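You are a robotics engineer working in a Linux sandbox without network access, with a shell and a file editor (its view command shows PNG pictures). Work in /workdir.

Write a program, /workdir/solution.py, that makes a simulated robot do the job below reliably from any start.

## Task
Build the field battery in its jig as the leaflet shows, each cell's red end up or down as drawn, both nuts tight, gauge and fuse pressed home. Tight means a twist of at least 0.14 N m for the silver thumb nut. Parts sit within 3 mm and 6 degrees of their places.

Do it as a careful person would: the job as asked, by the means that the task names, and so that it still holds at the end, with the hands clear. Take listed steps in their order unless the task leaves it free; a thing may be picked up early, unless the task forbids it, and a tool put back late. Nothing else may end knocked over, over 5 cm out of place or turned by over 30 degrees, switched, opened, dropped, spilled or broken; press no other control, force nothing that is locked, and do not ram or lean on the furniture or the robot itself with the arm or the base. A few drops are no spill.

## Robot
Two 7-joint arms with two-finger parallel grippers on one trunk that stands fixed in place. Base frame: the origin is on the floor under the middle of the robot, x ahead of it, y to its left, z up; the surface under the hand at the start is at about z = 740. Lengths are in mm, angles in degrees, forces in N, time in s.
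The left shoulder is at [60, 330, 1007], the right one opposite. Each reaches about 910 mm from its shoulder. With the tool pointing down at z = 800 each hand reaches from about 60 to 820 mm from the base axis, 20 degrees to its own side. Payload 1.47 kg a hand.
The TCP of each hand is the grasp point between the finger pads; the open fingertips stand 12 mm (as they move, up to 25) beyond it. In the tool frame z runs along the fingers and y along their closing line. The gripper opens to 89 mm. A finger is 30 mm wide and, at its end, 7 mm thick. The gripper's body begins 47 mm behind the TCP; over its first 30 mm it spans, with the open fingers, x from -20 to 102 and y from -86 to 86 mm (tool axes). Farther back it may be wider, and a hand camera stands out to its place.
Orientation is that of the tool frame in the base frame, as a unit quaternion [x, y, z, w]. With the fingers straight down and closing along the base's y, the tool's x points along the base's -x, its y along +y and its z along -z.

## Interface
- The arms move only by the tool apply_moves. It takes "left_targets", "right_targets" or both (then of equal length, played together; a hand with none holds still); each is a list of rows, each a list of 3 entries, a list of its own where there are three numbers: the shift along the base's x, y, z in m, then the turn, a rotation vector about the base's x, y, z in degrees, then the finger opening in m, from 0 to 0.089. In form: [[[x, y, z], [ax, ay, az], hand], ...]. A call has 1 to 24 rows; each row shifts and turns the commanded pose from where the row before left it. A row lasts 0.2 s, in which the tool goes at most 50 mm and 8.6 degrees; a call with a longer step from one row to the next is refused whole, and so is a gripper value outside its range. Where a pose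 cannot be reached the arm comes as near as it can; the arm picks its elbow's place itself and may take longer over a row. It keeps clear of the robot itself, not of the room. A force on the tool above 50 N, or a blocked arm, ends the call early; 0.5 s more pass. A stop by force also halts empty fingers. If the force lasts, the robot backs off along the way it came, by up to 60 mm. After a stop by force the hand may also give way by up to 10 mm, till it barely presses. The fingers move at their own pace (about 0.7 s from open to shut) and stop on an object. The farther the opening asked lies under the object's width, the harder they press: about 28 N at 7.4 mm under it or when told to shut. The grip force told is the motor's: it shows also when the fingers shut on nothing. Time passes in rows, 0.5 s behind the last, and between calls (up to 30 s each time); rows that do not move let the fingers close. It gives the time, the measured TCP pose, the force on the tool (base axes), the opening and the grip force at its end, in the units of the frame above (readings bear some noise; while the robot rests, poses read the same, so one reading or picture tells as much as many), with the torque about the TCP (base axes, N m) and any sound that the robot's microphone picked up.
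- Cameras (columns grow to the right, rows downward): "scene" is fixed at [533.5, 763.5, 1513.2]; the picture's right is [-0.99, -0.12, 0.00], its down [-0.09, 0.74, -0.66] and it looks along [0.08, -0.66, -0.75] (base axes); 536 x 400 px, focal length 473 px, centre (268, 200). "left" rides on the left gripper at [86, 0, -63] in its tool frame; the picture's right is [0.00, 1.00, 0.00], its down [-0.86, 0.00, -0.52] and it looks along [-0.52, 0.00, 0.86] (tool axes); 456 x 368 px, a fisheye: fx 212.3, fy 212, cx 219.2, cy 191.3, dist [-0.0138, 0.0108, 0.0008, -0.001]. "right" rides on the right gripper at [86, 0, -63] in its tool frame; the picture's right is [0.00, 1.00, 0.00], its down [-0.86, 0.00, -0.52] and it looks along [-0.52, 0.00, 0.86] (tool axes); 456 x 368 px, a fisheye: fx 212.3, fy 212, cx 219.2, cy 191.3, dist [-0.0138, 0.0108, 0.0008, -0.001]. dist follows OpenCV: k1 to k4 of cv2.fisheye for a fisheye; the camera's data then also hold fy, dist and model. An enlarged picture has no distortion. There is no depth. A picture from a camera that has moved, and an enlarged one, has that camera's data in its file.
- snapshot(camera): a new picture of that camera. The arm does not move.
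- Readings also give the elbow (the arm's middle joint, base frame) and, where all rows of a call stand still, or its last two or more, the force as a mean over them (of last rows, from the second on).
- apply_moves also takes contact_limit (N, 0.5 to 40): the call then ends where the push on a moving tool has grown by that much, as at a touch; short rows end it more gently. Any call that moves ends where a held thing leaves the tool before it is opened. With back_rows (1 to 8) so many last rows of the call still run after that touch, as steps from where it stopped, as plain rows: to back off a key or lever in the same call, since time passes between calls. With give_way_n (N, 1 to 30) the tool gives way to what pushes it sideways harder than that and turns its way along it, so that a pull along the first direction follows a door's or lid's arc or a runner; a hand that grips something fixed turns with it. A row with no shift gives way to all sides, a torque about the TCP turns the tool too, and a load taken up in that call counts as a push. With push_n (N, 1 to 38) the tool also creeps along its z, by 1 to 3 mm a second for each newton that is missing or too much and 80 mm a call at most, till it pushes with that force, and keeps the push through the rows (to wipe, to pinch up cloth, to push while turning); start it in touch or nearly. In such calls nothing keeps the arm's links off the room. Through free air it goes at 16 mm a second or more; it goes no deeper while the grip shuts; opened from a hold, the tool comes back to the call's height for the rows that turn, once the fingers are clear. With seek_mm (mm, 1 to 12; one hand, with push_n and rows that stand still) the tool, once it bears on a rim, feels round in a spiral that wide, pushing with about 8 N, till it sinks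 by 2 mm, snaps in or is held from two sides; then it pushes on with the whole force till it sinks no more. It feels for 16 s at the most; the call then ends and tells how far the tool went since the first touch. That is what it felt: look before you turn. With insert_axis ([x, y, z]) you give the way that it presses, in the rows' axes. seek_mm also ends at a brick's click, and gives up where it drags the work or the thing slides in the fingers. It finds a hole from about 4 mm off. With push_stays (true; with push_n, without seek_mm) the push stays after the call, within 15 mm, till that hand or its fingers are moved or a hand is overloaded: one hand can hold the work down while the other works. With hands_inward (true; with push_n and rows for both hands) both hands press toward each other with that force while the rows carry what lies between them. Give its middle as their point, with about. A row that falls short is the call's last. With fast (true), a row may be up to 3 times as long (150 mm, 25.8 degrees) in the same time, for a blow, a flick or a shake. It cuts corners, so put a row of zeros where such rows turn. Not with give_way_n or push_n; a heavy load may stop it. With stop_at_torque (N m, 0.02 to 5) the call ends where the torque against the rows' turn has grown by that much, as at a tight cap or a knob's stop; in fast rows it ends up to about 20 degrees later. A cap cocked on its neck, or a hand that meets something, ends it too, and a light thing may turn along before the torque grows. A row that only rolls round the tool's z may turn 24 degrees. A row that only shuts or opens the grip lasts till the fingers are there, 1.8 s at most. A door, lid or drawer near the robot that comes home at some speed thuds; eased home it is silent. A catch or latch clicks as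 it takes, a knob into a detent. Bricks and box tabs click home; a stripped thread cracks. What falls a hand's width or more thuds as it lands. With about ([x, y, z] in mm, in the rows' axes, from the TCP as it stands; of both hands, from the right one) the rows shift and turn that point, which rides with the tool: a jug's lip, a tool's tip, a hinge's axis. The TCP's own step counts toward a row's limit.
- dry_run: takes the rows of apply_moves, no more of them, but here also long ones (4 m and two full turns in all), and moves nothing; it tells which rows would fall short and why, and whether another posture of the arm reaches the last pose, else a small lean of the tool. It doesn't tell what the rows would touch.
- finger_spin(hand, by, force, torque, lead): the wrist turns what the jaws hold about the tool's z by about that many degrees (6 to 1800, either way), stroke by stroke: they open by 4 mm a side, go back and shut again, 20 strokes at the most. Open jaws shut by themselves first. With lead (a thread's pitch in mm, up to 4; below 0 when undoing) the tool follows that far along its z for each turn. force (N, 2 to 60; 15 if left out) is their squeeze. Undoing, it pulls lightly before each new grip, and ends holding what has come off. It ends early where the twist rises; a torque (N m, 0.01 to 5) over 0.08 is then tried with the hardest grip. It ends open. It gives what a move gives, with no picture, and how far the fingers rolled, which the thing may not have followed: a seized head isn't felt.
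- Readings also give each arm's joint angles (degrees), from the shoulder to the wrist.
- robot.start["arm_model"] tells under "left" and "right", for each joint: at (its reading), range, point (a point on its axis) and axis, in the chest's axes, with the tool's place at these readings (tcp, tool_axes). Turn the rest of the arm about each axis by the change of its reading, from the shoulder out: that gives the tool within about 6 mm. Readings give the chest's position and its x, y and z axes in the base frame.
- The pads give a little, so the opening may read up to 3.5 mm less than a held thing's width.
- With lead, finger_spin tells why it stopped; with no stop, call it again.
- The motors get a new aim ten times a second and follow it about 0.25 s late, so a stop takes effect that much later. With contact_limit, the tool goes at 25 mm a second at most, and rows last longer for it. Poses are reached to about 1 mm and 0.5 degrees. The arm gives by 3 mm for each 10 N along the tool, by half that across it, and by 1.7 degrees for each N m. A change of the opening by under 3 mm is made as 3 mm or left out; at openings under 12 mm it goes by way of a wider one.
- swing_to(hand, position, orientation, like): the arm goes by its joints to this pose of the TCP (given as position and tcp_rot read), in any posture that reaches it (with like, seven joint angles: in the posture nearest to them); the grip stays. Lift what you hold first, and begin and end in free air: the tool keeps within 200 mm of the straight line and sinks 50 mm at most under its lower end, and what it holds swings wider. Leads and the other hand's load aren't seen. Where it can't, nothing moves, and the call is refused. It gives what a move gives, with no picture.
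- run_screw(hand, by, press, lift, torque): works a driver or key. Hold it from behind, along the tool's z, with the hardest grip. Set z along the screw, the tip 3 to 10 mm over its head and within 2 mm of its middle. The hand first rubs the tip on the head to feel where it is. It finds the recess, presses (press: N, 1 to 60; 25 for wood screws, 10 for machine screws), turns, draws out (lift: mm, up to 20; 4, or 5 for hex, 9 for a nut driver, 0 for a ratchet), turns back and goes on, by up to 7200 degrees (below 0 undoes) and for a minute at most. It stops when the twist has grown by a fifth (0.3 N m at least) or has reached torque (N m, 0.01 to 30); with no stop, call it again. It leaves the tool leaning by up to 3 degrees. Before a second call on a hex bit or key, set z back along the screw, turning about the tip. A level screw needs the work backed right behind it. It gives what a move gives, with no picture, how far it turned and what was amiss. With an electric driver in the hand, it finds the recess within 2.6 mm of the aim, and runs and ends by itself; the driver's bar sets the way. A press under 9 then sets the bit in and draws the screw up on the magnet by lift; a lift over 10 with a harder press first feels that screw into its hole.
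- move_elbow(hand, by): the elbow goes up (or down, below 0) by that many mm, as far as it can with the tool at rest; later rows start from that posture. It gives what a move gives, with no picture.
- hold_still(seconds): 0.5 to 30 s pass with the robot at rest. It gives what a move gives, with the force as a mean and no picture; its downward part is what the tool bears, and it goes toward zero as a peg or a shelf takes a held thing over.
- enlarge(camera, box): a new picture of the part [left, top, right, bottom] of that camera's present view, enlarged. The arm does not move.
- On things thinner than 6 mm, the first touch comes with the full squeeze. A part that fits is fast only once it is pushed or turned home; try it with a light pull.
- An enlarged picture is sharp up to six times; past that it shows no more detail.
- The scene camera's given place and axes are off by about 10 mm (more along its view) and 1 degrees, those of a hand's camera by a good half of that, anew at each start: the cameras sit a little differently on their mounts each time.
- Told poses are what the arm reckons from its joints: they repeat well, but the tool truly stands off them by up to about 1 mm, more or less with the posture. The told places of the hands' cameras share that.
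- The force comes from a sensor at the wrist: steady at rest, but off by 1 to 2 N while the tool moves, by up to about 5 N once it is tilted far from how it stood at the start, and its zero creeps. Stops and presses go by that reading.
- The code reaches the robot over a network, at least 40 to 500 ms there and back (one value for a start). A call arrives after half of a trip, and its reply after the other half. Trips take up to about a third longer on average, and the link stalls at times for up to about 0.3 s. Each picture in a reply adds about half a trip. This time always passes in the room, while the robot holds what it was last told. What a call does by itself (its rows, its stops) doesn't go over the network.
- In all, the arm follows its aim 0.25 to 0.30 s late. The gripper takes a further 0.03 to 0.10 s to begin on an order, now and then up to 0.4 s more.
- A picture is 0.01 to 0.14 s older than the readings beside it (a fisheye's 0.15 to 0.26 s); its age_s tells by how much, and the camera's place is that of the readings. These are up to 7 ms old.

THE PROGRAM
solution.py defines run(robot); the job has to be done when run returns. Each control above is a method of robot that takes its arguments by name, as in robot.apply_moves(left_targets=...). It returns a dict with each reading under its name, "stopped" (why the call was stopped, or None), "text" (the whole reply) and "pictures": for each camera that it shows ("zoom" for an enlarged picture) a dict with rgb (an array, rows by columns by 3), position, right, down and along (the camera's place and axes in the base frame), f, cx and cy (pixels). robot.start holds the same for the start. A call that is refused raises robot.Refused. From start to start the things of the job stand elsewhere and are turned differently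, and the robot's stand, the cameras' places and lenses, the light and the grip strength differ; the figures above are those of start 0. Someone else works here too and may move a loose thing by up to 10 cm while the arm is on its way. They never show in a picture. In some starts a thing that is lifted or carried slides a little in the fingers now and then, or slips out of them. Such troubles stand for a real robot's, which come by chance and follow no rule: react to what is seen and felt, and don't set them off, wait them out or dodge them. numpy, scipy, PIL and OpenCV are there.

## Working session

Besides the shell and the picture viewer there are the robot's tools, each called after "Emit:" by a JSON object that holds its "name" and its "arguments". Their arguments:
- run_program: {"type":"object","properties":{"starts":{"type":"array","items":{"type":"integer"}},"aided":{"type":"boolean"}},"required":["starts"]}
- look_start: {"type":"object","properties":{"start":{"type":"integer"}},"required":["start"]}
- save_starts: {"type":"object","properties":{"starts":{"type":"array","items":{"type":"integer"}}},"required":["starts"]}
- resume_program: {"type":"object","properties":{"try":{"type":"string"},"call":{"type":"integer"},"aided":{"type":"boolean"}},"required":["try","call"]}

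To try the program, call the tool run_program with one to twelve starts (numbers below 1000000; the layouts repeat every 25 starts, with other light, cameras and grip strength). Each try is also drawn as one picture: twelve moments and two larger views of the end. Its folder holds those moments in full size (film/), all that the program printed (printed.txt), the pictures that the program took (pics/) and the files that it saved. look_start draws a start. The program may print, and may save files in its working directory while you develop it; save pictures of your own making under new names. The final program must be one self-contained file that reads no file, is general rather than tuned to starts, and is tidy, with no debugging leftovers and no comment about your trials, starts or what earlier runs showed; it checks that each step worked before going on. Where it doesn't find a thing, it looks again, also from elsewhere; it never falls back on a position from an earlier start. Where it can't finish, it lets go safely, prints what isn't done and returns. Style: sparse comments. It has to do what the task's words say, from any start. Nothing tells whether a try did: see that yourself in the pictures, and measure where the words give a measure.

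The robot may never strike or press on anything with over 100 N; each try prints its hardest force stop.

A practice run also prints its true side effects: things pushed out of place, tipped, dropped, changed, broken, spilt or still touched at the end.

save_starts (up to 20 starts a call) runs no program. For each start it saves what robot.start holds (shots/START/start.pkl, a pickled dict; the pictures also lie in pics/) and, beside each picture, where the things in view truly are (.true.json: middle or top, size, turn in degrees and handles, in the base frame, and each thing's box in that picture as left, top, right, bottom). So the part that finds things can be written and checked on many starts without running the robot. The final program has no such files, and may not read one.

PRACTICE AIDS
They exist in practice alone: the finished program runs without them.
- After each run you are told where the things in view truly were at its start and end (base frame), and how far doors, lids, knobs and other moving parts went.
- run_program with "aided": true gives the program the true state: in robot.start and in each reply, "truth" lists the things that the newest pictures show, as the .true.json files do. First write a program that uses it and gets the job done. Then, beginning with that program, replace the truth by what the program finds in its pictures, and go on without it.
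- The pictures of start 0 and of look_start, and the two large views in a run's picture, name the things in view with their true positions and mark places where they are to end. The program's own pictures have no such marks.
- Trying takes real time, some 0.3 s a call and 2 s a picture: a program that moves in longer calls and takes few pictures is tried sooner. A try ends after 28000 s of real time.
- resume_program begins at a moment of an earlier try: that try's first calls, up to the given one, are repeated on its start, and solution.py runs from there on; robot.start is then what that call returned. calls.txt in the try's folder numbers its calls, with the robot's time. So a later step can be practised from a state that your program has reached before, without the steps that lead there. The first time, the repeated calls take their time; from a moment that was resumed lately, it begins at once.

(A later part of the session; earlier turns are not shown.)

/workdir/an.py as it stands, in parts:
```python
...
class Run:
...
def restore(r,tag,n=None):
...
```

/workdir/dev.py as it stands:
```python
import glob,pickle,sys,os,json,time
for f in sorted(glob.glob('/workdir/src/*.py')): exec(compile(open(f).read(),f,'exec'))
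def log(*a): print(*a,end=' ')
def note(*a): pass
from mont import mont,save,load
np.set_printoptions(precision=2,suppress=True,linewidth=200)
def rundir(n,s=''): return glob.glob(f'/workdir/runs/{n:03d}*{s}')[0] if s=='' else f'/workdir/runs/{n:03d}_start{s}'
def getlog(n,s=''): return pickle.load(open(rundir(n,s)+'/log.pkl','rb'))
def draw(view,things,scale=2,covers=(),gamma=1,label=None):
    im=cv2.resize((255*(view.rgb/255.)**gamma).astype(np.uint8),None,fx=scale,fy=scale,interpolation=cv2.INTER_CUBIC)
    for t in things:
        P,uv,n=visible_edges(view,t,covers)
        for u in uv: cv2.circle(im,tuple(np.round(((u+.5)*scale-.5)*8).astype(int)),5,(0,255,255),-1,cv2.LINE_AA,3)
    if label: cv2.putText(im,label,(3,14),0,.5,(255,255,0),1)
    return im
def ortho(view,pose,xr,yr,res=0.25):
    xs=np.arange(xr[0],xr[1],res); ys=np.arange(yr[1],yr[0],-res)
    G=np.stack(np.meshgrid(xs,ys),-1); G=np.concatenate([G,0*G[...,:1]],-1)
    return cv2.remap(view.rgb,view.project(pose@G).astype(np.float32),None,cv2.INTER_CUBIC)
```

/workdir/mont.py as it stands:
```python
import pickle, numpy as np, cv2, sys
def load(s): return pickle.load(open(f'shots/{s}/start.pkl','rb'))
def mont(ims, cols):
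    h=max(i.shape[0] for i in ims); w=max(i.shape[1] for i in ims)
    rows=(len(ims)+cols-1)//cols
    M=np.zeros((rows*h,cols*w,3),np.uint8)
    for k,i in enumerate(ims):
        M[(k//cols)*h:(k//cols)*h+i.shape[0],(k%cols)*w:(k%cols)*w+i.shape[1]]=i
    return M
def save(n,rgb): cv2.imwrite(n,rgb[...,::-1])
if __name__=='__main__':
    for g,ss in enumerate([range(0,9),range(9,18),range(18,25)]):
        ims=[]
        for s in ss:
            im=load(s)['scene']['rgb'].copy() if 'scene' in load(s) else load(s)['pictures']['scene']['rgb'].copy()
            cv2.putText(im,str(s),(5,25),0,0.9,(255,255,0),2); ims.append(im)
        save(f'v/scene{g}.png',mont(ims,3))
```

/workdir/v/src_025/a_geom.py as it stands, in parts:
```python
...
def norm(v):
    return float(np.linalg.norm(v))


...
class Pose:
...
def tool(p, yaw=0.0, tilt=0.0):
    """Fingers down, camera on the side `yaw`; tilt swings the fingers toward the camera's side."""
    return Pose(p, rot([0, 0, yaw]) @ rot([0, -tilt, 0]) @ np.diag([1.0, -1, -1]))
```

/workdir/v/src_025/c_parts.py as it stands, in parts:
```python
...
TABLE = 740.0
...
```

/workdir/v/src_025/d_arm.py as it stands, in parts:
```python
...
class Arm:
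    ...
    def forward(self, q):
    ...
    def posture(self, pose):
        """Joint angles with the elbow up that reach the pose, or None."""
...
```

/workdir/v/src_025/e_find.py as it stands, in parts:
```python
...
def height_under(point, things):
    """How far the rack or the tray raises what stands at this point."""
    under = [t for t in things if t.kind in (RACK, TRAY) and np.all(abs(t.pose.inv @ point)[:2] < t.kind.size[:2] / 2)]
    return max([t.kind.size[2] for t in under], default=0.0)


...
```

```bash
cd /workdir && cat src/h_hand.py src/i_nuts.py src/j_job.py
```

```text
# ---------------------------------------------------------------- handling parts

def total(route):
    return sum(plan.cost for plan in route)


class Handling(Bench):
    def route(self, thing, goal, others):
        """One plan that takes the thing to the goal, or two that meet in mid-air; None if there is neither."""
        pick, place = pick_station(thing, others), place_station(goal, others)
        routes = [[cheapest(self.arms, grasps(thing), [pick, place])]]
        if thing.kind is CELL and thing.pose.R[2, 2] * goal.pose.R[2, 2] < -0.5:
            routes = [[cheapest([arm], grasps(thing), [pick]), cheapest([self.other(arm)], grasps(goal), [place])]
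                      for arm in self.arms]
        return min((route for route in routes if all(route)), key=total, default=None)

    def choose(self, goal):
        """The loose part that gets to the goal most easily, and its route; None if none gets there at one go."""
        for likeness in (1, 0, -1):
            routes = [(thing, self.route(thing, goal, self.things(but=thing))) for thing in self.loose
                      if thing.kind is goal.kind and round(thing.pose.R[2, 2] * goal.pose.R[2, 2]) == likeness]
            if any(route for _, route in routes):
                return min((r for r in routes if r[1]), key=lambda r: total(r[1]))
        return None

    def free_places(self, kind, others, most):
        """Poses in which a part can rest on bare table, the handiest places first."""
        cloud = np.concatenate([other.cloud for other in others])
        cloud = cloud[cloud[:, 2] < TABLE + 80, :2]
        spots = (self.frame @ grid((-400, 261), (-240, 61), 0, 20.0)).reshape(-1, 3)
        room = np.array([np.linalg.norm(cloud - spot[:2], axis=1).min() for spot in spots]) - norm(kind.size[:2]) / 2
        cost = np.linalg.norm(spots - [540, 0, TABLE], axis=1) + 8 * np.maximum(0, 45 - room)
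        cost[room < 8] = NEVER
        for _ in range(most):
            if cost.min() < NEVER:
                spot = spots[cost.argmin()]
                cost[np.linalg.norm(spots - spot, axis=1) < 70] = NEVER
                yield [kind.resting(rest, *spot[:2], yaw) for rest in kind.rests for yaw in range(0, 360, 45)]

    def detour(self, goal):
        """A loose part and a plan that lays it down where it has a route to the goal."""
        for thing in (t for t in self.loose if t.kind is goal.kind):
            others = self.things(but=thing)
            pick, holds, found = pick_station(thing, others), grasps(thing), []
            for poses in self.free_places(thing.kind, others, 6):
                for staged in (Thing(thing.kind, pose) for pose in poses):
                    plan = cheapest(self.arms, holds, [pick, pick_station(staged, others)])
                    onward = plan and self.route(staged, goal, others)
                    if onward:
                        found.append([plan, *onward])
                if found:
                    return thing, min(found, key=total)[0]
        raise Trouble(f"there is no way to bring a {goal.kind.name} to its place")

    def sight(self, arm, thing, span):
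        """Measure a thing again from where the hand now is; returns the picture, or None if it is not there."""
        view = take_grey(arm.zoom(thing.cloud, 6 + 2 * span), self.frame)
        covers = self.things(but=thing)
        sweep(view, thing, [0] if stands_round(thing) else np.linspace(-span, span, 9), span, covers)
        settle([view], thing, (5, 5, 0, 0, 0, 5), (6, 4, 3, 2), covers)
        log(f"s{agreement([view], thing, covers, 2):.2f}/{markings([view], thing, covers):.1f}")
        return view if agreement([view], thing, covers, 2) > 0.45 else None

    def pick(self, plan, thing):
        arm, grasp, stop = plan.arm, plan.grasp, plan.stops[0]
        thing.pose, arm.opening = stop.part, stop.opening
        pose = thing.pose @ grasp.hold
        log("\npick", thing.kind.name, arm.side, round(plan.cost, 1), "tilt", round(between(pose.R[:, 2], -Z)))
        self.travel(arm, raised(pose))
        self.loose.remove(thing)
        self.lost = thing
        clearance = thing.middle[2] + thing.extent[2] / 2 + 8 - hand(pose, stop.opening).bottom
        for span, upper, lower in ((7, clearance + 15, clearance), (2.5, clearance, 3), (2, 3, 2)):
            if not self.sight(arm, thing, span):
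                raise Trouble(f"the {thing.kind.name} is not where it was")
            pose = thing.pose @ grasp.hold
            arm.move(pose.shifted(Z * upper), pose.shifted(Z * lower), rest=2, contact_limit=6)
            if not arm.at(pose.shifted(Z * lower)):
                raise Trouble(f"something is in the way to the {thing.kind.name}")
        if arm.move(pose, step=1, contact_limit=3)["stopped"]:
            arm.move(arm.aim.shifted(Z * 1.2))
        view = arm.close_on(grasp.width) and self.sight(arm, thing, 2)
        if not view:
            arm.grip(stop.opening)
            raise Trouble(f"the fingers missed the {thing.kind.name}")
        arm.load = Load(arm, thing, view)
        self.lost = None
        arm.move(arm.aim.shifted(Z * 20), step=10)
        self.rise(arm)

    def lower(self, arm, pose):
        """Let the held part down until it bears; returns how far that is above the tool's `pose`."""
        if arm.pose.p[2] - pose.p[2] > 4:
            arm.move(arm.aim.shifted(Z * (pose.p[2] + 3 - arm.pose.p[2])), step=2.5, contact_limit=5)
        if arm.pose.p[2] - pose.p[2] < 4.5:
            arm.move(arm.aim.shifted(Z * (pose.p[2] - 4 - arm.pose.p[2])), step=1, contact_limit=3)
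        log("end", round(arm.pose.p[2] - pose.p[2], 1))
        return arm.pose.p[2] - pose.p[2]

    def put_down(self, arm, stop):
        log("put down")
        self.travel(arm, self.above(arm, stop.part @ arm.load.hold))
        arm.load.check(arm.zoom(arm.carried().cloud))
        arm.move((stop.part @ arm.load.hold).shifted(Z * 15), step=20)
        self.lower(arm, stop.part @ arm.load.hold)
        self.loose.append(Thing(arm.load.kind, stop.part))
        arm.let_go(stop.opening)
        self.rise(arm)

    def lay_aside(self, arm):
        """Lay whatever the hand holds on a free part of the table."""
        kind, others = arm.load.kind, self.things()
        for poses in self.free_places(kind, others, 12):
            stations = [pick_station(Thing(kind, pose.shifted(Z * lift) @ turn), others)
                        for pose in poses for turn in kind.likenesses()[:2] for lift in (0, 6)]
            plans = [cheapest([arm], [Grasp(arm.load.hold, arm.width + 1, 0)], [station]) for station in stations]
            if any(plans):
                return self.put_down(arm, min(filter(None, plans), key=lambda plan: plan.cost).stops[0])
        raise Trouble(f"there is no place to lay the {kind.name} down")

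    def hand_over(self, giver, taker, grasp):
        """Pass a cell from one hand to the other, which takes it by its other end."""
        points = sorted((self.frame @ [x, -110, 250] for x in range(-150, 251, 50)), key=lambda p: abs(p[1]))
        found = next(filter(None, (meeting(giver, giver.load.hold, taker, grasp.hold, p) for p in points[:4])), None)
        if not found:
            raise Trouble("the hands cannot meet")
        given, taken = found
        self.travel(giver, given @ giver.load.hold)
        giver.load.check(giver.zoom(giver.carried().cloud))
        away = unit(given.R[:, 2] * (grasp.hold.p - CELL.middle)[2])
        cell = Thing(CELL, giver.carried().pose @ given.inv @ taken)
        taker.opening = 34
        self.travel(taker, (cell.pose @ grasp.hold).shifted(110 * away), False)

        def measure(span):
            view, covers = taker.zoom(cell.cloud, 6 + 2 * span), [hand(giver.pose, giver.width + 1)]
            sweep(view, cell, [0], span, covers, view.pose.R)
            settle([view], cell, (2, 2, 0.5, 1, 1, 0), (8, 6, 4, 3, 2), covers, cell.pose.R)
            log(f"h{agreement([view], cell, covers, 2):.2f}")
            return view

        try:
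            for distance, span in ((35, 6), (0, 2)):
                taker.move((cell.pose @ grasp.hold).shifted(distance * away), rest=2, contact_limit=6)
                giver.check_grip()
                measure(span)
            taker.move(cell.pose @ grasp.hold)
            if not taker.close_on(grasp.width):
                raise Trouble("the other hand missed the cell")
        except Trouble:
            taker.grip(34)
            taker.move(taker.pose.shifted(110 * away), step=20)
            raise
        giver.let_go(34)
        giver.play(giver.still(2))
        taker.load = Load(taker, cell, measure(3))
        giver.move(giver.pose.shifted(-110 * away), step=20)
        self.park(giver)

# ---------------------------------------------------------------- turning nuts

PITCH = 0.8
LID_TOP = TABLE + 96.5
TIGHT, FIRM = 0.15, 0.2


class Wrench:
    """A hand that turns a nut about its stud in strokes, from the yaw `first` clockwise to `last`."""

    def __init__(self, arm, nut, tilt):
        self.arm, self.nut = arm, nut
        R, corner = tool([0, 0, 0], 0, tilt).R, [-15.5, 0, tip_depth(NUT.size[0])]
        self.hold = Pose([min(7, tilt / 2) - 15.5, 0, 3] - R @ corner, R)
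        self.first = self.last = self.yaw = self.zero = 0.0

    def pose(self, yaw):
        lead = PITCH * wrap(yaw - (self.first + self.last) / 2) / 360
        return flat(*self.nut.pose.p[:2], LID_TOP + lead, yaw) @ self.hold

    def widen(self, obstacle):
        """Find the widest stroke that the arm reaches, and return its angle."""
        arm, heading = self.arm, azimuth(self.nut.middle - self.arm.shoulder)
        good = np.array([yaw for yaw in heading + np.arange(-120, 121, 5)
                         if 280 < arm.stretch(self.pose(yaw)) < REACH - 4 and hand(self.pose(yaw), 34).gap(obstacle) > 8])
        run = max(np.split(good, np.flatnonzero(np.diff(good) > 6) + 1), key=len)
        if len(run) < 2:
            return 0.0
        self.yaw, half = (run[0] + run[-1]) / 2, min(80, (run[-1] - run[0]) / 2)
        self.first, self.last = self.yaw + half, self.yaw - half
        poses = [self.pose(self.first), self.pose(self.last), raised(self.pose(self.yaw))]
        return 2 * half * all(arm.stretch(p) < REACH and arm.posture(p) is not None for p in poses)

    def turn(self, yaw, **options):
        path = [self.pose(a) for a in np.linspace(self.yaw, yaw, int(abs(yaw - self.yaw) / 8) + 2)[1:]]
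        stopped = self.arm.move(*path, **options)["stopped"]
        middle = (self.first + self.last) / 2
        self.yaw = middle + wrap(self.arm.pose.yaw - middle) if stopped else yaw
        return stopped

    def twist(self):
        lever = (self.arm.pose.p - self.nut.middle) / 1000
        return self.arm.reading("moment")[2] + np.cross(lever, self.arm.force)[2] - self.zero

    def regrip(self, opening):
        self.arm.grip(30)
        self.turn(self.first, rest=3)
        self.zero += self.twist()
        self.arm.grip(opening)
        if abs(self.arm.width - NUT.size[0] + 1) > 3:
            self.arm.grip(34)
            raise Trouble("the nut is not between the fingers")

    def run_down(self, most):
        """Turn with a light grip until the nut bears or has gone `most` degrees."""
        turned = 0.0
        while turned < most - 1:
            self.regrip(NUT.size[0] - 5)
            bears = self.turn(max(self.last, self.first + turned - most), stop_at_torque=0.09)
            turned += self.first - self.yaw
            self.nut.pose.p[2] = max(LID_TOP, self.nut.pose.p[2] - PITCH * (self.first - self.yaw) / 360)
            if bears:
                break
        log("ran", round(turned), self.arm.force.round())

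    def wring(self):
        """One stroke with the hardest grip, in small steps; returns the greatest twist met."""
        self.regrip(0)
        peak = 0.0
        while self.yaw - 3 >= self.last and peak < FIRM:
            self.turn(self.yaw - 3)
            peak = max(peak, self.twist())
        log(f"wrung {self.first - self.yaw:.0f} {peak:.2f} {self.arm.reading('grasp_force')}")
        return peak

    def tighten(self):
        peaks = []
        while len(peaks) < 8:
            peaks.append(self.wring())
            if peaks[-1] >= FIRM or sum(peak >= TIGHT for peak in peaks) >= 3:
                return
            if peaks[-1] < 0.06:
                self.run_down(4 * 360)
        raise Trouble("a nut does not get tight")


def wrench_for(arms, nut, obstacle):
    """The way to turn the nut that has a useful stroke with the least lean."""
    for least in (90, 40):
        for tilt in range(0, 36, 5):
            wrenches = [Wrench(arm, nut, tilt) for arm in arms]
            strokes = [wrench.widen(obstacle) for wrench in wrenches]
            if max(strokes) >= least:
                return wrenches[int(np.argmax(strokes))]
    raise Trouble("no hand can turn the nut")

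# ---------------------------------------------------------------- the job

class Step:
    """A part, its seat in the jig, the part that guides it, and how far above its seat it meets that part."""

    def __init__(self, kind, seat, guide, entry):
        self.kind, self.seat, self.guide, self.entry = kind, seat, guide, entry


STACK = [Step(CELL, flat(x, y, 8), JIG, 13) for x, y in CUPS[0:2] + CUPS[4:6]]
STACK += [Step(CELL, Pose([x, y, 73], OVERTURNED), JIG, 13) for x, y in CUPS[2:4] + CUPS[6:8]]
STACK += [Step(FRAME, flat(0, 0, 60), JIG, 48.5)]
STACK += [Step(kind, flat(x, 0, 73), FRAME, 5) for kind, x in ((RED, -54), (BLUE, 0), (BLACK, 54))]
STACK += [Step(LID, flat(0, 0, 87), JIG, 21.5)]
STACK += [Step(NUT, flat(x, 0, 101.5), LID, 7) for x in (-STUD, STUD)]
PLUGS = [Step(GAUGE, flat(22, 0, 98.6), LID, 6.5), Step(FUSE, flat(-36, 0, 98), LID, 7)]


class Target:
    """Where the held part has to go; it follows the part that guides it as that is measured anew."""

    def __init__(self, arm, part, guide, entry):
        self.arm, self.entry = arm, entry
        self.guide = Thing(guide.kind, guide.pose)
        self.seat = guide.pose.inv @ part

    @property
    def part(self):
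        return self.guide.pose @ self.seat

    def over(self, height):
        return (self.part @ self.arm.load.hold).shifted(Z * height)

    @property
    def height(self):
        return self.arm.pose.p[2] - self.over(0).p[2]


class Job(Handling):
    def align(self, arm, target):
        """Measure the held part and the part that guides it in one picture."""
        guide, wide = target.guide, arm.load.kind.size[0] > 100
        view = arm.zoom(np.r_[arm.carried().cloud, guide.cloud if wide else square(target.part, 0, 0, 45, 35)])
        arm.load.check(view)
        covers = [arm.carried()] + [t for t in self.things() if t.kind is not guide.kind]
        settle([view], guide, (2, 2, 1, 0.1, 0.1, 1) if wide else (2, 2, 0, 0, 0, 1), (6, 4, 3, 2, 2), covers)
        log(f"a{agreement([view], guide, covers, 1.5):.2f}")

    def approach(self, arm, target):
        """Bring the held part to just above its mouth."""
        self.align(arm, target)
        arm.move(target.over(target.entry + 15), target.over(target.entry + 5), rest=2, contact_limit=6)
        self.align(arm, target)
        arm.move(target.over(target.entry + 3))

    def drop_in(self, arm, target):
        self.approach(arm, target)
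        arm.move(target.over(target.entry - 4), step=1, contact_limit=3)
        log("in", round(target.height - target.entry, 1))
        if target.height > target.entry - 2.5:
            arm.play(arm.still(2), push_n=8, seek_mm=3, insert_axis=[0, 0, -1])
            log("SEEK", (arm.pose.p - target.over(0).p).round(1))
        return self.lower(arm, target.over(0)) < 2.5

    def over_studs(self, arm, target):
        """Feel a long part onto the studs, one end after the other."""
        aside = -75 * self.frame.R[:, 1] - 35 * unit(target.over(0).R[:, 0] * [1, 1, 0])
        self.travel(arm, self.above(arm, target.over(target.entry + 20).shifted(aside)))
        self.align(arm, target)
        arm.move(target.over(target.entry + 20))
        tips = target.part.shifted(Z * target.entry)
        far = X * np.sign((tips.inv @ (arm.pose @ CAMERA.p))[0])

        def pose(a, b):
            a, b = a + far * STUD, b - far * STUD
            return tips @ Pose(a, rot(unit(np.cross(far, a - b)) * between(far, a - b))) @ Pose(-far * STUD) @ arm.load.hold

        def sinks(up, down):
            arm.move(up, step=3, rest=3)
            free = arm.force
            arm.move(down, step=1.5, rest=4)
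            log(f"t{(arm.force - free)[2]:.1f}")
            if arm.force[2] - free[2] < 0.8:
                return True
            arm.move(up, step=3, rest=2)
            arm.load.check(arm.zoom(arm.carried().cloud))
            return False

        rings = [(0, 0)] + [(rot([0, 0, 360 * i / n]) @ X * r)[:2] for r, n in ((0.9, 6), (1.8, 12)) for i in range(n)]
        for x, y in rings:
            if sinks(pose([x, y, 2.5], [x, y, 9]), pose([x, y, -3], [x, y, 3.5])):
                for swing in (0, 0.8, -0.8, 1.6, -1.6, 2.4, -2.4):
                    if sinks(pose([x, y, -3], [x, y + swing, 2.5]), pose([x, y, -3], [x, y + swing, -3])):
                        return self.lower(arm, target.over(0)) < 3
        return False

    def push_in(self, arm, target):
        self.approach(arm, target)
        arm.bear_down(19, target.over(-4).p[2])
        return target.height < 2.5 and arm.is_anchored(2.5)

    def insert(self, arm, stop, step):
        target = Target(arm, stop.part, next(t for t in self.things() if t.kind is step.guide), step.entry)
        way = self.over_studs if step.kind in (FRAME, LID) else self.push_in if step in PLUGS else self.drop_in
        for _ in range(3):
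            if way != self.over_studs:
                self.travel(arm, self.above(arm, target.over(step.entry + 20)))
            if way(arm, target):
                log("truth", arm.zoom(np.r_[arm.carried().cloud, square(target.part, 0, 0, 45, 35)]).n)
                self.built.append(Thing(step.kind, stop.part))
                arm.let_go(stop.opening)
                return self.rise(arm)
            arm.move(arm.aim.shifted(Z * (step.entry + 8 - target.height)), step=5)
        raise Trouble(f"the {step.kind.name} does not go into its place")

    def fit(self, step):
        """Put one part in its place, and put right what goes wrong on the way."""
        goal = Thing(step.kind, self.jig.pose @ step.seat)
        for tries_left in range(6, -1, -1):
            try:
                found = self.choose(goal)
                if not found:
                    thing, plan = self.detour(goal)
                    self.pick(plan, thing)
                    self.put_down(plan.arm, plan.stops[1])
                    continue
                thing, (first, *rest) = found
                last = rest[0] if rest else first
                self.pick(first, thing)
                if rest:
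                    self.hand_over(first.arm, last.arm, last.grasp)
                return self.insert(last.arm, last.stops[-1], step)
            except Trouble as trouble:
                log("\nTROUBLE", trouble)
                note("trouble", self)
                if not tries_left:
                    raise
                self.recover(trouble)
        raise Trouble(f"the {step.kind.name} does not get to its place")

    def recover(self, trouble):
        """Empty the hands and find again what has gone astray."""
        for arm in self.arms:
            self.rise(arm)
        for arm in self.arms:
            if arm.load:
                self.lay_aside(arm)
        lost, self.lost = getattr(trouble, "part", self.lost), None
        if lost:
            self.look_round(lost)
        self.search()

    def take_nut(self, nut):
        """Bring open fingers down round a nut on its stud."""
        wrench = wrench_for(self.arms, nut, self.leaflet.cloud)
        arm = wrench.arm
        log("\nnut", arm.side, round(between(wrench.hold.R[:, 2], -Z)), round(wrench.first - wrench.last))
        arm.opening = 34
        self.travel(arm, raised(wrench.pose(wrench.yaw)))
        for height, span in ((19, 3), (0, 2)):
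            if not self.sight(arm, nut, span):
                raise Trouble("a nut is not on its stud")
            arm.move(wrench.pose(wrench.yaw).shifted(Z * height), rest=2, contact_limit=5)
        return wrench

    def fasten(self):
        """Draw the nuts down in turn, as one alone would tip the lid up."""
        def start(wrench):
            wrench.run_down(5 * 360)
            if not wrench.arm.is_anchored(2):
                raise Trouble("a nut does not catch its thread")

        def bring_to_bear(wrench):
            wrench.run_down(8 * 360)

        a, b = (thing for thing in self.built if thing.kind is NUT)
        for nut, actions in ((a, [start]), (b, [bring_to_bear]), (a, [bring_to_bear, Wrench.tighten]),
                             (b, [Wrench.tighten]), (a, [Wrench.tighten])):
            wrench = self.take_nut(nut)
            try:
                for action in actions:
                    action(wrench)
            finally:
                wrench.arm.grip(34)
                wrench.turn((wrench.first + wrench.last) / 2)
                self.rise(wrench.arm)

    def press_home(self, part):
        """Press on a plug with the shut fingers until it sinks no more."""
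        top = part.pose @ (Z * part.kind.size[2])
        arm, pose = poking(self.arms, top, self.leaflet.cloud)
        arm.opening = 0
        self.travel(arm, raised(pose))
        arm.move(pose.shifted(Z * 12), step=10, rest=2)
        arm.move(pose.shifted(-4 * Z), step=1.5, contact_limit=2)
        pressed = arm.bear_down(24, pose.p[2] - 6)
        height = arm.pose.p[2] - pose.p[2]
        log("\npress", arm.side, round(between(pose.R[:, 2], -Z)), round(height, 1))
        self.rise(arm)
        if not pressed or height > 2:
            raise Trouble(f"the {part.kind.name} does not go home")

    def build(self):
        for step in STACK[len(self.built):]:
            self.fit(step)
            note(f"step{len(self.built)}", self)
        if not self.fastened:
            self.fasten()
            self.fastened = True
            note("fastened", self)
        for step in PLUGS[len(self.built) - len(STACK):]:
            self.fit(step)
            self.press_home(self.built[-1])
            note(f"step{len(self.built)}", self)

    def withdraw(self):
        for arm in self.arms:
            self.rise(arm)
        for arm in self.arms:
            if arm.load:
                self.lay_aside(arm)
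        for arm in self.arms:
            self.park(arm)
```

```bash
cd /workdir && cat an.py resume.py tr.py tx.py t14.py t19.py; ls runs; ls runs/025* | head -30; nproc
```

```text
from dev import *
KINDS={k.name:k for k in list(globals().values()) if isinstance(k,Kind)}
KINDS['hand']=hand_kind(19); os.system('rm -f v/z.png v/y.png')
NAMES={'lithium cell':CELL,'orange frame':FRAME,'red contact block':RED,'blue contact block':BLUE,'black contact block':BLACK,'pack lid':LID,'silver thumb nut':NUT,'pack fuse':FUSE}
def TH(t): return Thing(KINDS[t[0]],Pose(t[1],t[2]))
def truth(s):
    T={}
    for c in ['scene','left','right']:
        for t in json.load(open(f'/workdir/shots/{s%25}/pics/000_{c}.true.json'))['things']: T[(t['name'],tuple(t['centre']))]=t
    return list(T.values())
class Run:
    def __init__(s,n,start=None):
        s.dir=glob.glob(f'/workdir/runs/{n:03d}*')[0] if start is None else f'/workdir/runs/{n:03d}_start{start}'
        s.start=start; s.log=pickle.load(open(s.dir+'/log.pkl','rb')); s.V={v['n']:v for v in s.log['views']}; s.calls={c['n']:c for c in s.log['calls']}; s.marks=s.log['marks']; s.fits=s.log['fits']
    def mount(s,side):
        m=[m for m in s.marks if m['state']]
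        return m[0]['state']['arms'][side=='left']['mount'].copy() if m else np.zeros(6)
    def view(s,n,mount=None):
        v=s.V[n]; f=sorted((f for f in glob.glob(f'{s.dir}/pics/*.png') if '/000_' not in f),key=lambda f:int(f.split('/')[-1].split('_')[0]))[::-1][list(s.V)[::-1].index(n)]
        pic=dict(v['pic'],rgb=cv2.imread(f)[...,::-1].copy()); t=Pose(*v['tcp'])
        w=View(pic,t@CAMERA,s.mount(v['side']) if mount is None else mount,[Thing(hand_kind(round(v['width']+1),False),t)]); w.n=n; w.tcp=t; w.side=v['side']; return w
    def tcp(s,n,side):
        r=s.calls[n]['reply']; return Pose(r[side+'_position'],Rotation.from_quat(r[side+'_tcp_rot']).as_matrix())
    def trace(s,a=0,b=9999):
        for n,c in s.calls.items():
            if a<=n<=b:
                for m in s.marks:
                    if m['n']==n-1: print('  --',m['tag'])
                A=c['args']; r=c.get('reply',{})
                if c['name'] in('enlarge','snapshot'): print(n,c['name']); continue
                side='left' if 'left_targets' in A or A.get('hand')=='left' else 'right'; rows=A.get(side+'_targets',[])
                o={k:v for k,v in A.items() if not k.endswith('targets') and k not in('hand','position','orientation','like')}
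                d=np.sum([x[0] for x in rows],0)*1000 if rows else np.zeros(3); w=np.sum([x[1] for x in rows],0) if rows else np.zeros(3)
                if not r: print(n,c['name'],'REFUSED',c['refused']); continue
                L=lambda v,k=1: ','.join(f'{x:.{k}f}' for x in v)
                print(n,c['name'][:5],side[0],len(rows),f"d={L(d)} w={norm(w):.0f} g={rows[-1][2]*1000 if rows else 0:.0f}",o or '',f"> {L(r[side+'_position'])} F={L(r[side+'_wrist_force'])} M={L(r[side+'_moment'],2)} w={r[side+'_gripper_width']} g={r[side+'_grasp_force']}",(r['stopped'] or '')[:70])
    def show(s,ns,cols=3,scale=1,gamma=.8,out='v/z.png',overlay=True):
        ims=[]
        for n in ns:
            v=s.view(n); F=[f for f in s.fits if n in f['views']] if overlay else []; im=draw(v,[],scale,gamma=gamma,label=str(n))
            for f in F:
                P,uv,_=visible_edges(v,TH(f['after']),[TH(c) for c in f['covers']])
                for u in uv: cv2.circle(im,tuple(np.round(((u+.5)*scale-.5)*8).astype(int)),4,(0,255,255),-1,cv2.LINE_AA,3)
            ims.append(im)
        save(out,mont(ims,cols))
    def stock(s):
        st=[m for m in s.marks if m['tag']=='survey'][0]['state']; T=truth(s.start); J=Pose(*st['frame']); out=f'{s.start} J{J.p[:2].round(1)}{J.yaw:.1f}'
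        for t,d in zip(st['fixed']+st['loose'],st['dbg']):
            t=TH(t); tt=[u for u in T if NAMES[u['name']] is t.kind]
            e=min([np.r_[t.middle-u['centre']+(t.kind is LID)*4.5*Z,abs(between(t.pose.R[:,2],Z)-u['tilt'])] for u in tt],key=norm) if tt else None
            if d: out+=f' {t.kind.name[:3]}{d[0]}'+('' if e is None else f'/{norm(e):.0f}' if norm(e)<5 else f'/BAD{norm(e):.0f}{(J.inv@t.middle).round()[:2]}')
        print(out)
def restore(r,tag,n=None):
    "an offline Job in the state of a mark"
    m=[m for m in r.marks if m['tag']==tag][-1]; st=m['state']
    class R: start=load(r.start%25)
    b=Job(R); b.frame=Pose(*st['frame']); b.fixed,b.loose,b.built=([TH(t) for t in st[k]] for k in('fixed','loose','built')); b.jig,b.leaflet=b.fixed[:2]
    for a,s in zip(b.arms,st['arms']): a.mount[:]=s['mount']; a.opening=s['opening']
    b.link.state=[c['reply'] for k,c in r.calls.items() if k<=(n or m['n']) and 'left_position' in c.get('reply',{})][-1]
    return b
"resume.py run start tag probe -> solution.py with the state of that mark built in; prints the call number"
from an import *
import base64,zlib
r=Run(int(sys.argv[1]),int(sys.argv[2])); m=[m for m in r.marks if m['tag']==sys.argv[3]][-1]
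st=dict(r.log['start']); st.pop('truth',None)
st['pictures']=r.log.get('lens') or {s:{k:v for k,v in [v for v in r.log['views'] if v['side']==s][0]['pic'].items()} for s in('left','right')}
last=[c['reply'] for k,c in r.calls.items() if k<=m['n'] and 'left_position' in c.get('reply',{})][-1]; last={k:v for k,v in last.items() if k not in('truth','text')}
def plain(x): return x.tolist() if isinstance(x,(np.ndarray,np.generic)) else {k:plain(v) for k,v in x.items()} if isinstance(x,dict) else [plain(v) for v in x] if isinstance(x,(list,tuple)) else x
open('v/state.py','w').write('\n_RES='+repr(plain(dict(start=st,mark=m,last=last)))+'\n')
os.system(f'./mk.sh hook.py v/state.py {sys.argv[4]}'); print('call',m['n'])
"tr.py run [starts]: only the lines with events"
import sys,glob,pickle,re
for d in sorted(glob.glob(f'/workdir/runs/{int(sys.argv[1]):03d}_*'),key=lambda d:int(d.split('start')[-1])):
    if len(sys.argv)>2 and d.split('start')[-1] not in sys.argv[2:]: continue
    L=pickle.load(open(d+'/log.pkl','rb')); T=L.get('text','').split('\n'); print('==',d.split('/')[-1],round(L['marks'][-1]['wall']))
    for i,l in enumerate(T):
        nxt=T[i+1] if i+1<len(T) else ''
        if re.search('TROUBLE|GAVE|SLID|SEEK|search|Trace|Error|put down',l) or re.match('TROUBLE|GAVE',nxt) or len(re.findall(r' t-?\d',l))>5:
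            l=re.sub(r'(-?[\d.]+:-?\d+/\d+ )+(-?[\d.]+:-?\d+/\d+ )',r'..\2',l); l=re.sub(r'truth \d+','',l); l=re.sub(r'( t-?[\d.]+( m[\d.]+)?){6,}',lambda m:f' taps*{m.group(0).count(" t")}',l); l=re.sub(r'/[01]\.\d\b','',l)
            print('  ',l.replace('0.','.')[:330])
"tx.py run [starts] : the logs of a run"
import sys,glob,pickle
for d in sorted(glob.glob(f'/workdir/runs/{int(sys.argv[1]):03d}_*')):
    if len(sys.argv)>2 and d.split('start')[-1] not in sys.argv[2:]: continue
    L=pickle.load(open(d+'/log.pkl','rb')); print('==',d.split('/')[-1]); print(L.get('text'))
"error of the sights against the truth, in the hand's level axes (ahead, across), by distance"
from an import *
def errs(r):
    out=[]
    for f in r.fits:
        if tuple(f['slack'] or ())!=(5,5,0,0,0,5): continue
        n=f['views'][0]; t=TH(f['after']); T=[u for u in r.calls[n]['reply'].get('truth',[]) if NAMES.get(u['name']) is t.kind]
        if not T: continue
        e=min((t.middle-u['centre'] for u in T),key=lambda e:norm(e[:2]))
        if norm(e[:2])>8: continue
        v=r.V[n]; tcp=Pose(*v['tcp']); across=unit(tcp.R[:,1]*[1,1,0]); ahead=np.cross(Z,across)
        out.append((v['side'],n,t.kind.name,norm((tcp@CAMERA.p)-t.middle),e@ahead,e@across,between(tcp.R[:,2],-Z)))
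    return out
if __name__=='__main__':
  for s in map(int,sys.argv[2:]):
    r=Run(int(sys.argv[1]),s); E=errs(r)
    for side in('left','right'):
        o=f'{s} {side:5}'
        for lo,hi in((0,150),(150,400)):
            a=np.array([e[4:6] for e in E if e[0]==side and lo<e[3]<hi])
            if len(a): o+=f'  n{len(a):3} ahead {np.median(a[:,0]):5.1f}±{a[:,0].std():.1f} across {np.median(a[:,1]):5.1f}±{a[:,1].std():.1f}'
        print(o)
from an import *
from t12 import desc
for s,tag in ((5,'trouble'),(6,'end'),(8,'step16'),(15,'step16'),(20,'step16'),(23,'step16')):
    r=Run(25,s); b=restore(r,tag); st=PLUGS[1]; goal=Thing(FUSE,b.jig.pose@st.seat); t=[t for t in b.loose if t.kind is FUSE][0]; o=b.things(but=t)
    print(s,'jig',b.jig.pose.p[:2],'fuse',t.middle,(b.frame.inv@t.middle),azimuth(t.pose.R[:,2]),[(x.kind.name,(b.frame.inv@x.middle).round()[:2].tolist()) for x in b.fixed[1:]])
    H=grasps(t); pk=pick_station(t,o); pl=place_station(goal,o)
    for a in b.arms:
        print('  ',a.side,'pick',desc(cheapest([a],H,[pk])),'place',desc(cheapest([a],H,[pl])),'both',desc(cheapest([a],H,[pk,pl])))
    if s in(5,6):
        for a in b.arms:
            c=[]
            for g in H:
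                for cost,k in pl.options(a,g):
                    p=pl.poses[k]@g.hold; c.append((round(between(p.R[:,2],-Z)),round(cost,1),round(pl.crowding(p,g.width)[0],1),a.posture(p) is not None))
            print('    ',sorted(set(c))[:14])
002_start1
004_start0
005_start0
006_start0
007_start0
008_start0
009_start1
009_start23
009_start8
010_start11
010_start12
010_start15
010_start17
010_start19
010_start2
010_start20
010_start21
010_start22
010_start4
010_start6
010_start7
011_start0
011_start1
011_start11
011_start3
012_start0
012_start20
013_start0
014_start0
015_start0
016_start0
017_start0
018_start0
019_start0
020_start0
021_start0
022_start0
023_start0
024_start0
025_start1
025_start11
025_start15
025_start20
025_start21
025_start23
025_start5
025_start6
025_start7
025_start8
026_start21
026_start7
runs/025_start1:
calls.txt
film
film.png
log.pkl
pics
printed.txt
solution.py

runs/025_start11:
calls.txt
film
film.png
log.pkl
pics
printed.txt
solution.py

runs/025_start15:
calls.txt
film
film.png
log.pkl
pics
printed.txt
solution.py

runs/025_start20:
calls.txt
film
2
```

```bash
cd /workdir && python tx.py 25 8 | cut -c1-260; python - <<'E'
from an import *
r=Run(26,7)
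for n,v in r.V.items(): print(n,v['side'],v['width'],r.calls[n]['name'],r.calls[n]['args'], Pose(*v['tcp']))
E
```

```text
== 025_start8
rac1.62 tra2.22 fra1.87 lid1.91 blu2.38 red2.13 gau2.15 fus2.04 cel1.87 cel1.81 cel1.78 cel1.70 cel1.66 cel1.58 cel1.40 cel1.38 bla2.02 nut2.38 nut2.23 
pick cell right 2.8 tilt 20 @53 s0.93/0.5 s0.86/0.6 s0.86/0.6 s0.56/0.6 m1.23 a0.96 m1.25 a0.88 in -2.1 SEEK [ 1.4 -0.6 -0.7] end -0.6 truth 77 
pick cell left 2.7 tilt 20 @79 s0.87/0.5 s0.79/0.6 s0.83/0.6 s0.69/0.7 m0.98 a0.91 m1.09 a0.71 in -4.6 end -0.3 truth 103 
pick cell right 1.6 tilt 10 @105 s0.96/0.6 s0.93/0.6 s0.92/0.6 s0.84/0.5 m1.11 a0.97 m1.10 a0.79 in -3.5 end 0.0 truth 130 
pick cell left 3.1 tilt 30 @132 s0.89/0.6 s0.82/0.4 s0.77/0.5 s0.66/0.5 m1.06 a0.80 m1.08 a0.78 in -3.7 end -0.2 truth 155 
pick cell right 2.5 tilt 20 @157 s0.96/0.4 s0.80/0.5 s0.77/0.4 s0.74/0.5 m1.13 a0.85 m1.23 a0.83 in -3.7 end 0.3 truth 182 
pick cell left 4.3 tilt 20 @184 s0.80/0.4 s0.79/0.4 s0.83/0.3 s0.70/0.5 m1.06 a0.84 m1.09 a0.81 in -3.8 end 0.5 truth 207 
pick cell left 1.1 tilt 0 @209 s0.93/0.6 s0.86/0.5 s0.86/0.6 s0.88/0.6 m1.05 h0.95 h0.96 h0.90 m1.06 a0.92 m1.09 a0.84 in -3.8 end 1.3 truth 246 
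pick cell left 1.1 tilt 0 @248 s0.91/0.6 s0.79/0.6 s0.82/0.7 s0.81/0.7 m0.88 h0.94 h0.96 h0.91 m1.04 a0.86 m0.96 a0.81 in -4.3 end 1.0 truth 286 
pick frame right 3.3 tilt 20 @288 s0.99/0.9 s0.98/0.8 s0.98/0.9 s0.96/0.9 m0.97 a0.93 t0.1 t-0.0 end 0.5 truth 312 
pick red block right 5.7 tilt 20 @314 s0.96/1.0 s0.96/1.0 s0.96/1.0 s0.78/1.0 m1.06 a0.82 m0.99 a0.74 in -4.2 end 0.0 truth 335 
pick blue block right 6.0 tilt 10 @337 s0.98/1.0 s0.58/1.0 s0.57/1.0 s0.63/1.0 m1.03 a0.91 m1.01 a0.77 in -3.1 end 1.2 truth 359 
pick black block right 5.0 tilt 0 @361 s0.97/0.8 s0.97/0.8 s0.94/0.8 s0.87/0.7 m1.02 a0.90 m1.05 a0.75 in -3.6 end 0.3 truth 382 
pick lid right 5.7 tilt 10 @384 s0.97/0.7 s0.92/1.0 s0.92/1.0 s0.91/1.0 m1.01 a0.87 t0.2 t0.1 end -0.1 truth 407 
pick nut left 3.0 tilt 20 @409 s0.93/0.9 s0.82/1.0 s0.82/0.9 s0.80/1.0 m1.08 a0.66 m1.08 a0.70 in -0.4 SEEK [-0.8  0.  -0.7] end -0.7 truth 433 
pick nut left 3.8 tilt 30 @435 s0.94/1.0 s0.84/0.7 s0.88/1.0 s0.81/1.0 m1.04 a0.72 m1.09 a0.77 in -4.3 end -0.6 truth 456 
nut left 15 110 @458 s0.80/1.0 s0.75/0.8 ran 1800 [ 0.  2. -0.] 
nut right 0 160 @537 s0.70/1.0 s0.67/1.0 ran 2164 [ 2. -1.  1.] 
nut left 15 110 @603 s0.88/1.0 s0.85/1.0 ran 321 [ 1.  0. -0.] wrung 108 0.12 25.9 wrung 39 0.20 26.0 
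nut right 0 160 @680 s0.74/0.7 s0.73/0.7 wrung 9 0.24 25.6 
nut left 15 110 @696 s0.86/1.0 s0.85/0.9 wrung 18 0.23 25.9 
pick gauge right 3.3 tilt 10 @715 s0.93/1.0 s0.73/0.5 s0.74/0.2 s0.61/0.0 m0.90 a0.73 m0.89 a0.72 10.6:1/1 9.2:3/2 8.6:6/3 8.1:8/3 8.0:10/1 6.6:12/2 5.8:14/3 3.5:12/1 3.5:15/1 3.5:16/2 3.4:17/0 3.4:18/1 3.4:19/1 truth 754 5.5:3/1 5.5:7/3 5.5:11/2 5.4:14/1 5.4:
press right 0 -0.3 @772 
pick fuse right 16.2 tilt 10 @773 s0.88/1.0 s0.73/1.0 s0.51/1.0 s0.66/1.0 m1.37 a0.86 m1.16 a0.90 11.6:2/1 11.3:6/3 10.9:10/5 10.4:12/4 9.9:14/4 8.4:13/1 8.0:15/2 4.7:14/1 4.7:14/0 4.6:15/1 4.5:17/0 4.5:18/1 4.2:19/2 4.2:19/2 4.2:20/1 truth 813 5.6:3/1 5.5:6/1
press right 10 -0.3 @832 
4 right 88.8 enlarge {'camera': 'right', 'box': [89, 229, 349, 323]} [520.0, -119.7, 930.2] [166.1, 0.2, 69.1]
5 right 88.8 enlarge {'camera': 'right', 'box': [84, 229, 154, 325]} [520.0, -119.7, 930.2] [166.1, 0.2, 69.1]
6 right 88.8 enlarge {'camera': 'right', 'box': [283, 229, 353, 325]} [520.0, -119.7, 930.2] [166.1, 0.2, 69.1]
9 right 54.8 enlarge {'camera': 'right', 'box': [130, 219, 307, 312]} [520.0, -119.7, 930.2] [166.1, 0.2, 69.1]
10 right 54.8 enlarge {'camera': 'right', 'box': [119, 219, 189, 313]} [520.0, -119.7, 930.2] [166.1, 0.2, 69.1]
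11 right 54.8 enlarge {'camera': 'right', 'box': [248, 219, 318, 313]} [520.0, -119.7, 930.2] [166.1, 0.2, 69.1]
14 right 24.0 enlarge {'camera': 'right', 'box': [167, 216, 271, 309]} [520.0, -119.7, 930.2] [166.1, 0.2, 69.1]
15 right 24.0 enlarge {'camera': 'right', 'box': [150, 216, 220, 310]} [520.0, -119.7, 930.2] [166.1, 0.2, 69.1]
16 right 24.0 enlarge {'camera': 'right', 'box': [217, 216, 287, 310]} [520.0, -119.7, 930.2] [166.1, 0.2, 69.1]
22 left 88.8 enlarge {'camera': 'left', 'box': [89, 229, 349, 323]} [520.0, 120.3, 930.3] [-166.0, 0.2, -69.0]
23 left 88.8 enlarge {'camera': 'left', 'box': [84, 229, 154, 325]} [520.0, 120.3, 930.3] [-166.0, 0.2, -69.0]
24 left 88.8 enlarge {'camera': 'left', 'box': [283, 229, 353, 325]} [520.0, 120.3, 930.3] [-166.0, 0.2, -69.0]
27 left 54.8 enlarge {'camera': 'left', 'box': [130, 219, 307, 312]} [520.0, 120.4, 930.4] [166.3, 0.0, 68.5]
28 left 54.8 enlarge {'camera': 'left', 'box': [119, 219, 189, 313]} [520.0, 120.4, 930.4] [166.3, 0.0, 68.5]
29 left 54.8 enlarge {'camera': 'left', 'box': [248, 219, 318, 313]} [520.0, 120.4, 930.4] [166.3, 0.0, 68.5]
32 left 24.0 enlarge {'camera': 'left', 'box': [167, 216, 271, 309]} [520.0, 120.4, 930.4] [166.3, 0.0, 68.5]
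33 left 24.0 enlarge {'camera': 'left', 'box': [150, 216, 220, 310]} [520.0, 120.4, 930.4] [166.3, 0.0, 68.5]
34 left 24.0 enlarge {'camera': 'left', 'box': [217, 216, 287, 310]} [520.0, 120.4, 930.4] [166.3, 0.0, 68.5]
```

```bash
cd /workdir && cat dev.py | head -30; cat > t20.py <<'E'
from an import *
for s in (5,6,7,8,11,15,20,21,23):
    r=Run(25,s); b=restore(r,'survey')
    for a in b.arms:
        place=tool([250,a.sign*600,1050],a.sign*50); L=a.posture(place); last=None; o=[]
        for n,c in r.calls.items():
            R=c.get('reply',{})
            if a.side+'_position' in R and norm(np.array(R[a.side+'_position'])-place.p)<10:
                q=np.array(R[a.side+'_joint angles'])
                if last is None or abs(q-last).max()>25:
                    last=q
                    if abs(q-L).max()>45:
                        W=[a.forward(q+t*(L-q))[0] for t in np.linspace(0,1,20)]
                        o.append(f"{n}:{q.round().astype(int).tolist()} dev{max(norm(w.p-place.p) for w in W):.0f} sink{place.p[2]-min(w.p[2] for w in W):.0f} el{R[a.side+'_elbow'][2]:.0f}")
        print(s,a.side,*o,sep='\n    ' if o else ' ')
print(L,a.low,a.high,a.forward(L)[1][3])
E
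python t20.py
```

```text
import glob,pickle,sys,os,json,time
for f in sorted(glob.glob('/workdir/src/*.py')): exec(compile(open(f).read(),f,'exec'))
def log(*a): print(*a,end=' ')
def note(*a): pass
from mont import mont,save,load
np.set_printoptions(precision=2,suppress=True,linewidth=200)
def rundir(n,s=''): return glob.glob(f'/workdir/runs/{n:03d}*{s}')[0] if s=='' else f'/workdir/runs/{n:03d}_start{s}'
def getlog(n,s=''): return pickle.load(open(rundir(n,s)+'/log.pkl','rb'))
def draw(view,things,scale=2,covers=(),gamma=1,label=None):
    im=cv2.resize((255*(view.rgb/255.)**gamma).astype(np.uint8),None,fx=scale,fy=scale,interpolation=cv2.INTER_CUBIC)
    for t in things:
        P,uv,n=visible_edges(view,t,covers)
        for u in uv: cv2.circle(im,tuple(np.round(((u+.5)*scale-.5)*8).astype(int)),5,(0,255,255),-1,cv2.LINE_AA,3)
    if label: cv2.putText(im,label,(3,14),0,.5,(255,255,0),1)
    return im
def ortho(view,pose,xr,yr,res=0.25):
    xs=np.arange(xr[0],xr[1],res); ys=np.arange(yr[1],yr[0],-res)
    G=np.stack(np.meshgrid(xs,ys),-1); G=np.concatenate([G,0*G[...,:1]],-1)
    return cv2.remap(view.rgb,view.project(pose@G).astype(np.float32),None,cv2.INTER_CUBIC)
5
    right
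    132:[-159, 56, 132, 127, -38, 96, 35] dev188 sink181 el1200
5 left
6
    right
    34:[23, -58, -48, 127, -40, 98, 37] dev57 sink1 el1191
    253:[-4, -39, -37, 129, -22, 84, 18] dev17 sink0 el1262
6
    left
    281:[-155, 59, 132, 126, -40, 99, 37] dev190 sink182 el1187
7
    right
    34:[30, -64, -49, 126, -44, 103, 42] dev71 sink0 el1165
    207:[-1, -41, -39, 129, -24, 85, 20] dev21 sink-0 el1255
    248:[94, 33, -156, 130, 12, 80, -18] dev168 sink167 el1280
    430:[30, -64, -49, 126, -44, 103, 41] dev70 sink-0 el1168
7
    left
    235:[-101, -37, 34, 130, 20, 83, -25] dev14 sink0 el1266
8
    right
    30:[-2, -40, -38, 129, -24, 85, 19] dev20 sink0 el1257
8
    left
    277:[-159, 56, 132, 127, -38, 96, 34] dev188 sink181 el1202
11
    right
    30:[32, -66, -49, 126, -45, 104, 43] dev75 sink0 el1157
    276:[94, 32, -156, 130, 13, 80, -17] dev169 sink167 el1280
11
    left
    304:[-158, 56, 132, 127, -38, 96, 35] dev188 sink181 el1200
15
    right
    30:[36, -70, -48, 125, -47, 108, 46] dev84 sink-0 el1142
    367:[26, -60, -49, 127, -41, 100, 38] dev61 sink1 el1183
    1930:[62, -94, -38, 122, -60, 135, 64] dev147 sink1 el1027
15
    left
    232:[-159, 55, 132, 127, -37, 96, 34] dev186 sink180 el1203
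20
    right
    868:[-150, 64, 131, 126, -44, 103, 41] dev196 sink185 el1166
20
    left
    234:[-159, 55, 132, 127, -38, 96, 34] dev187 sink180 el1203
21
    right
    287:[6, -45, -43, 129, -28, 88, 24] dev28 sink1 el1242
21
    left
    234:[-157, 58, 132, 127, -39, 97, 36] dev189 sink182 el1194
23
    right
    819:[-154, 61, 132, 127, -41, 100, 39] dev193 sink184 el1181
23
    left
    936:[-157, 58, 132, 127, -40, 98, 37] dev190 sink182 el1193
[-54.84 -29.13   0.   130.51  -0.    78.61  -4.86] [-175. -116. -175.   -3. -175.  -95. -175.] [175. 118. 175. 181. 175. 178. 175.] [   4.18  250.89 1288.52]
```

```bash
cd /workdir && cat > t21.py <<'E'
from an import *
D={}
for s in (5,6,7,8,11,15,20,21,23):
    r=Run(25,s); b=restore(r,'survey')
    for t in b.loose+b.fixed[2:]:
        D.setdefault(t.kind.name,[]).append(f"{t.bottom-TABLE:.1f}/{height_under(t.middle,[f for f in b.fixed if f is not t]):.0f}")
for k,v in D.items(): print(k,*v[:24])
E
python t21.py
```

```text
frame 0.2/0 0.2/0 -0.1/0 -0.2/0 -0.0/0 -0.0/0 0.5/0 -0.1/0 -0.1/0
lid -0.0/0 0.1/0 -0.1/0 -0.0/0 0.0/0 0.1/0 0.0/0 0.0/0 0.0/0
blue block 0.7/0 1.8/0 1.3/0 -0.4/0 1.1/0 0.7/0 0.8/0 0.1/0 0.2/0
red block -0.2/0 1.1/0 0.6/0 0.2/0 0.8/0 0.2/0 -0.0/0 0.5/0 0.3/0
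gauge -0.7/0 -0.5/0 -1.8/0 -0.8/0 -1.9/0 -2.0/0 -1.1/0 -2.5/0 -1.4/0
fuse -0.9/0 -0.7/0 -0.2/0 -0.4/0 -0.4/0 -0.3/0 -0.2/0 -0.4/0 -0.3/0
cell 0.5/0 0.3/0 0.9/0 0.7/0 -0.4/0 7.2/6 0.1/0 7.8/6 0.3/0 0.3/0 0.2/0 0.2/0 7.0/6 0.6/0 1.1/0 7.6/6 0.3/0 0.8/0 0.6/0 0.2/0 0.7/0 7.3/6 7.6/6 0.3/0
black block 0.1/0 0.1/0 0.5/0 0.5/0 0.2/0 0.1/0 0.7/0 1.1/0 0.5/0
nut 0.0/0 -0.1/0 0.3/0 0.6/0 0.2/0 0.2/0 -0.1/0 -0.3/0 0.0/0 -0.2/0 0.1/0 0.2/0 0.1/0 0.1/0 -0.1/0 -0.5/0 -0.2/0 0.0/0
rack -0.9/0 0.3/0 1.2/0 -1.2/0 0.0/0 0.0/0 1.0/0 -0.3/0 0.5/0
tray -1.5/0 -1.5/0 -0.4/0 -1.5/0 -1.2/0 -0.6/0 -1.1/0 -1.2/0 -0.7/0
```

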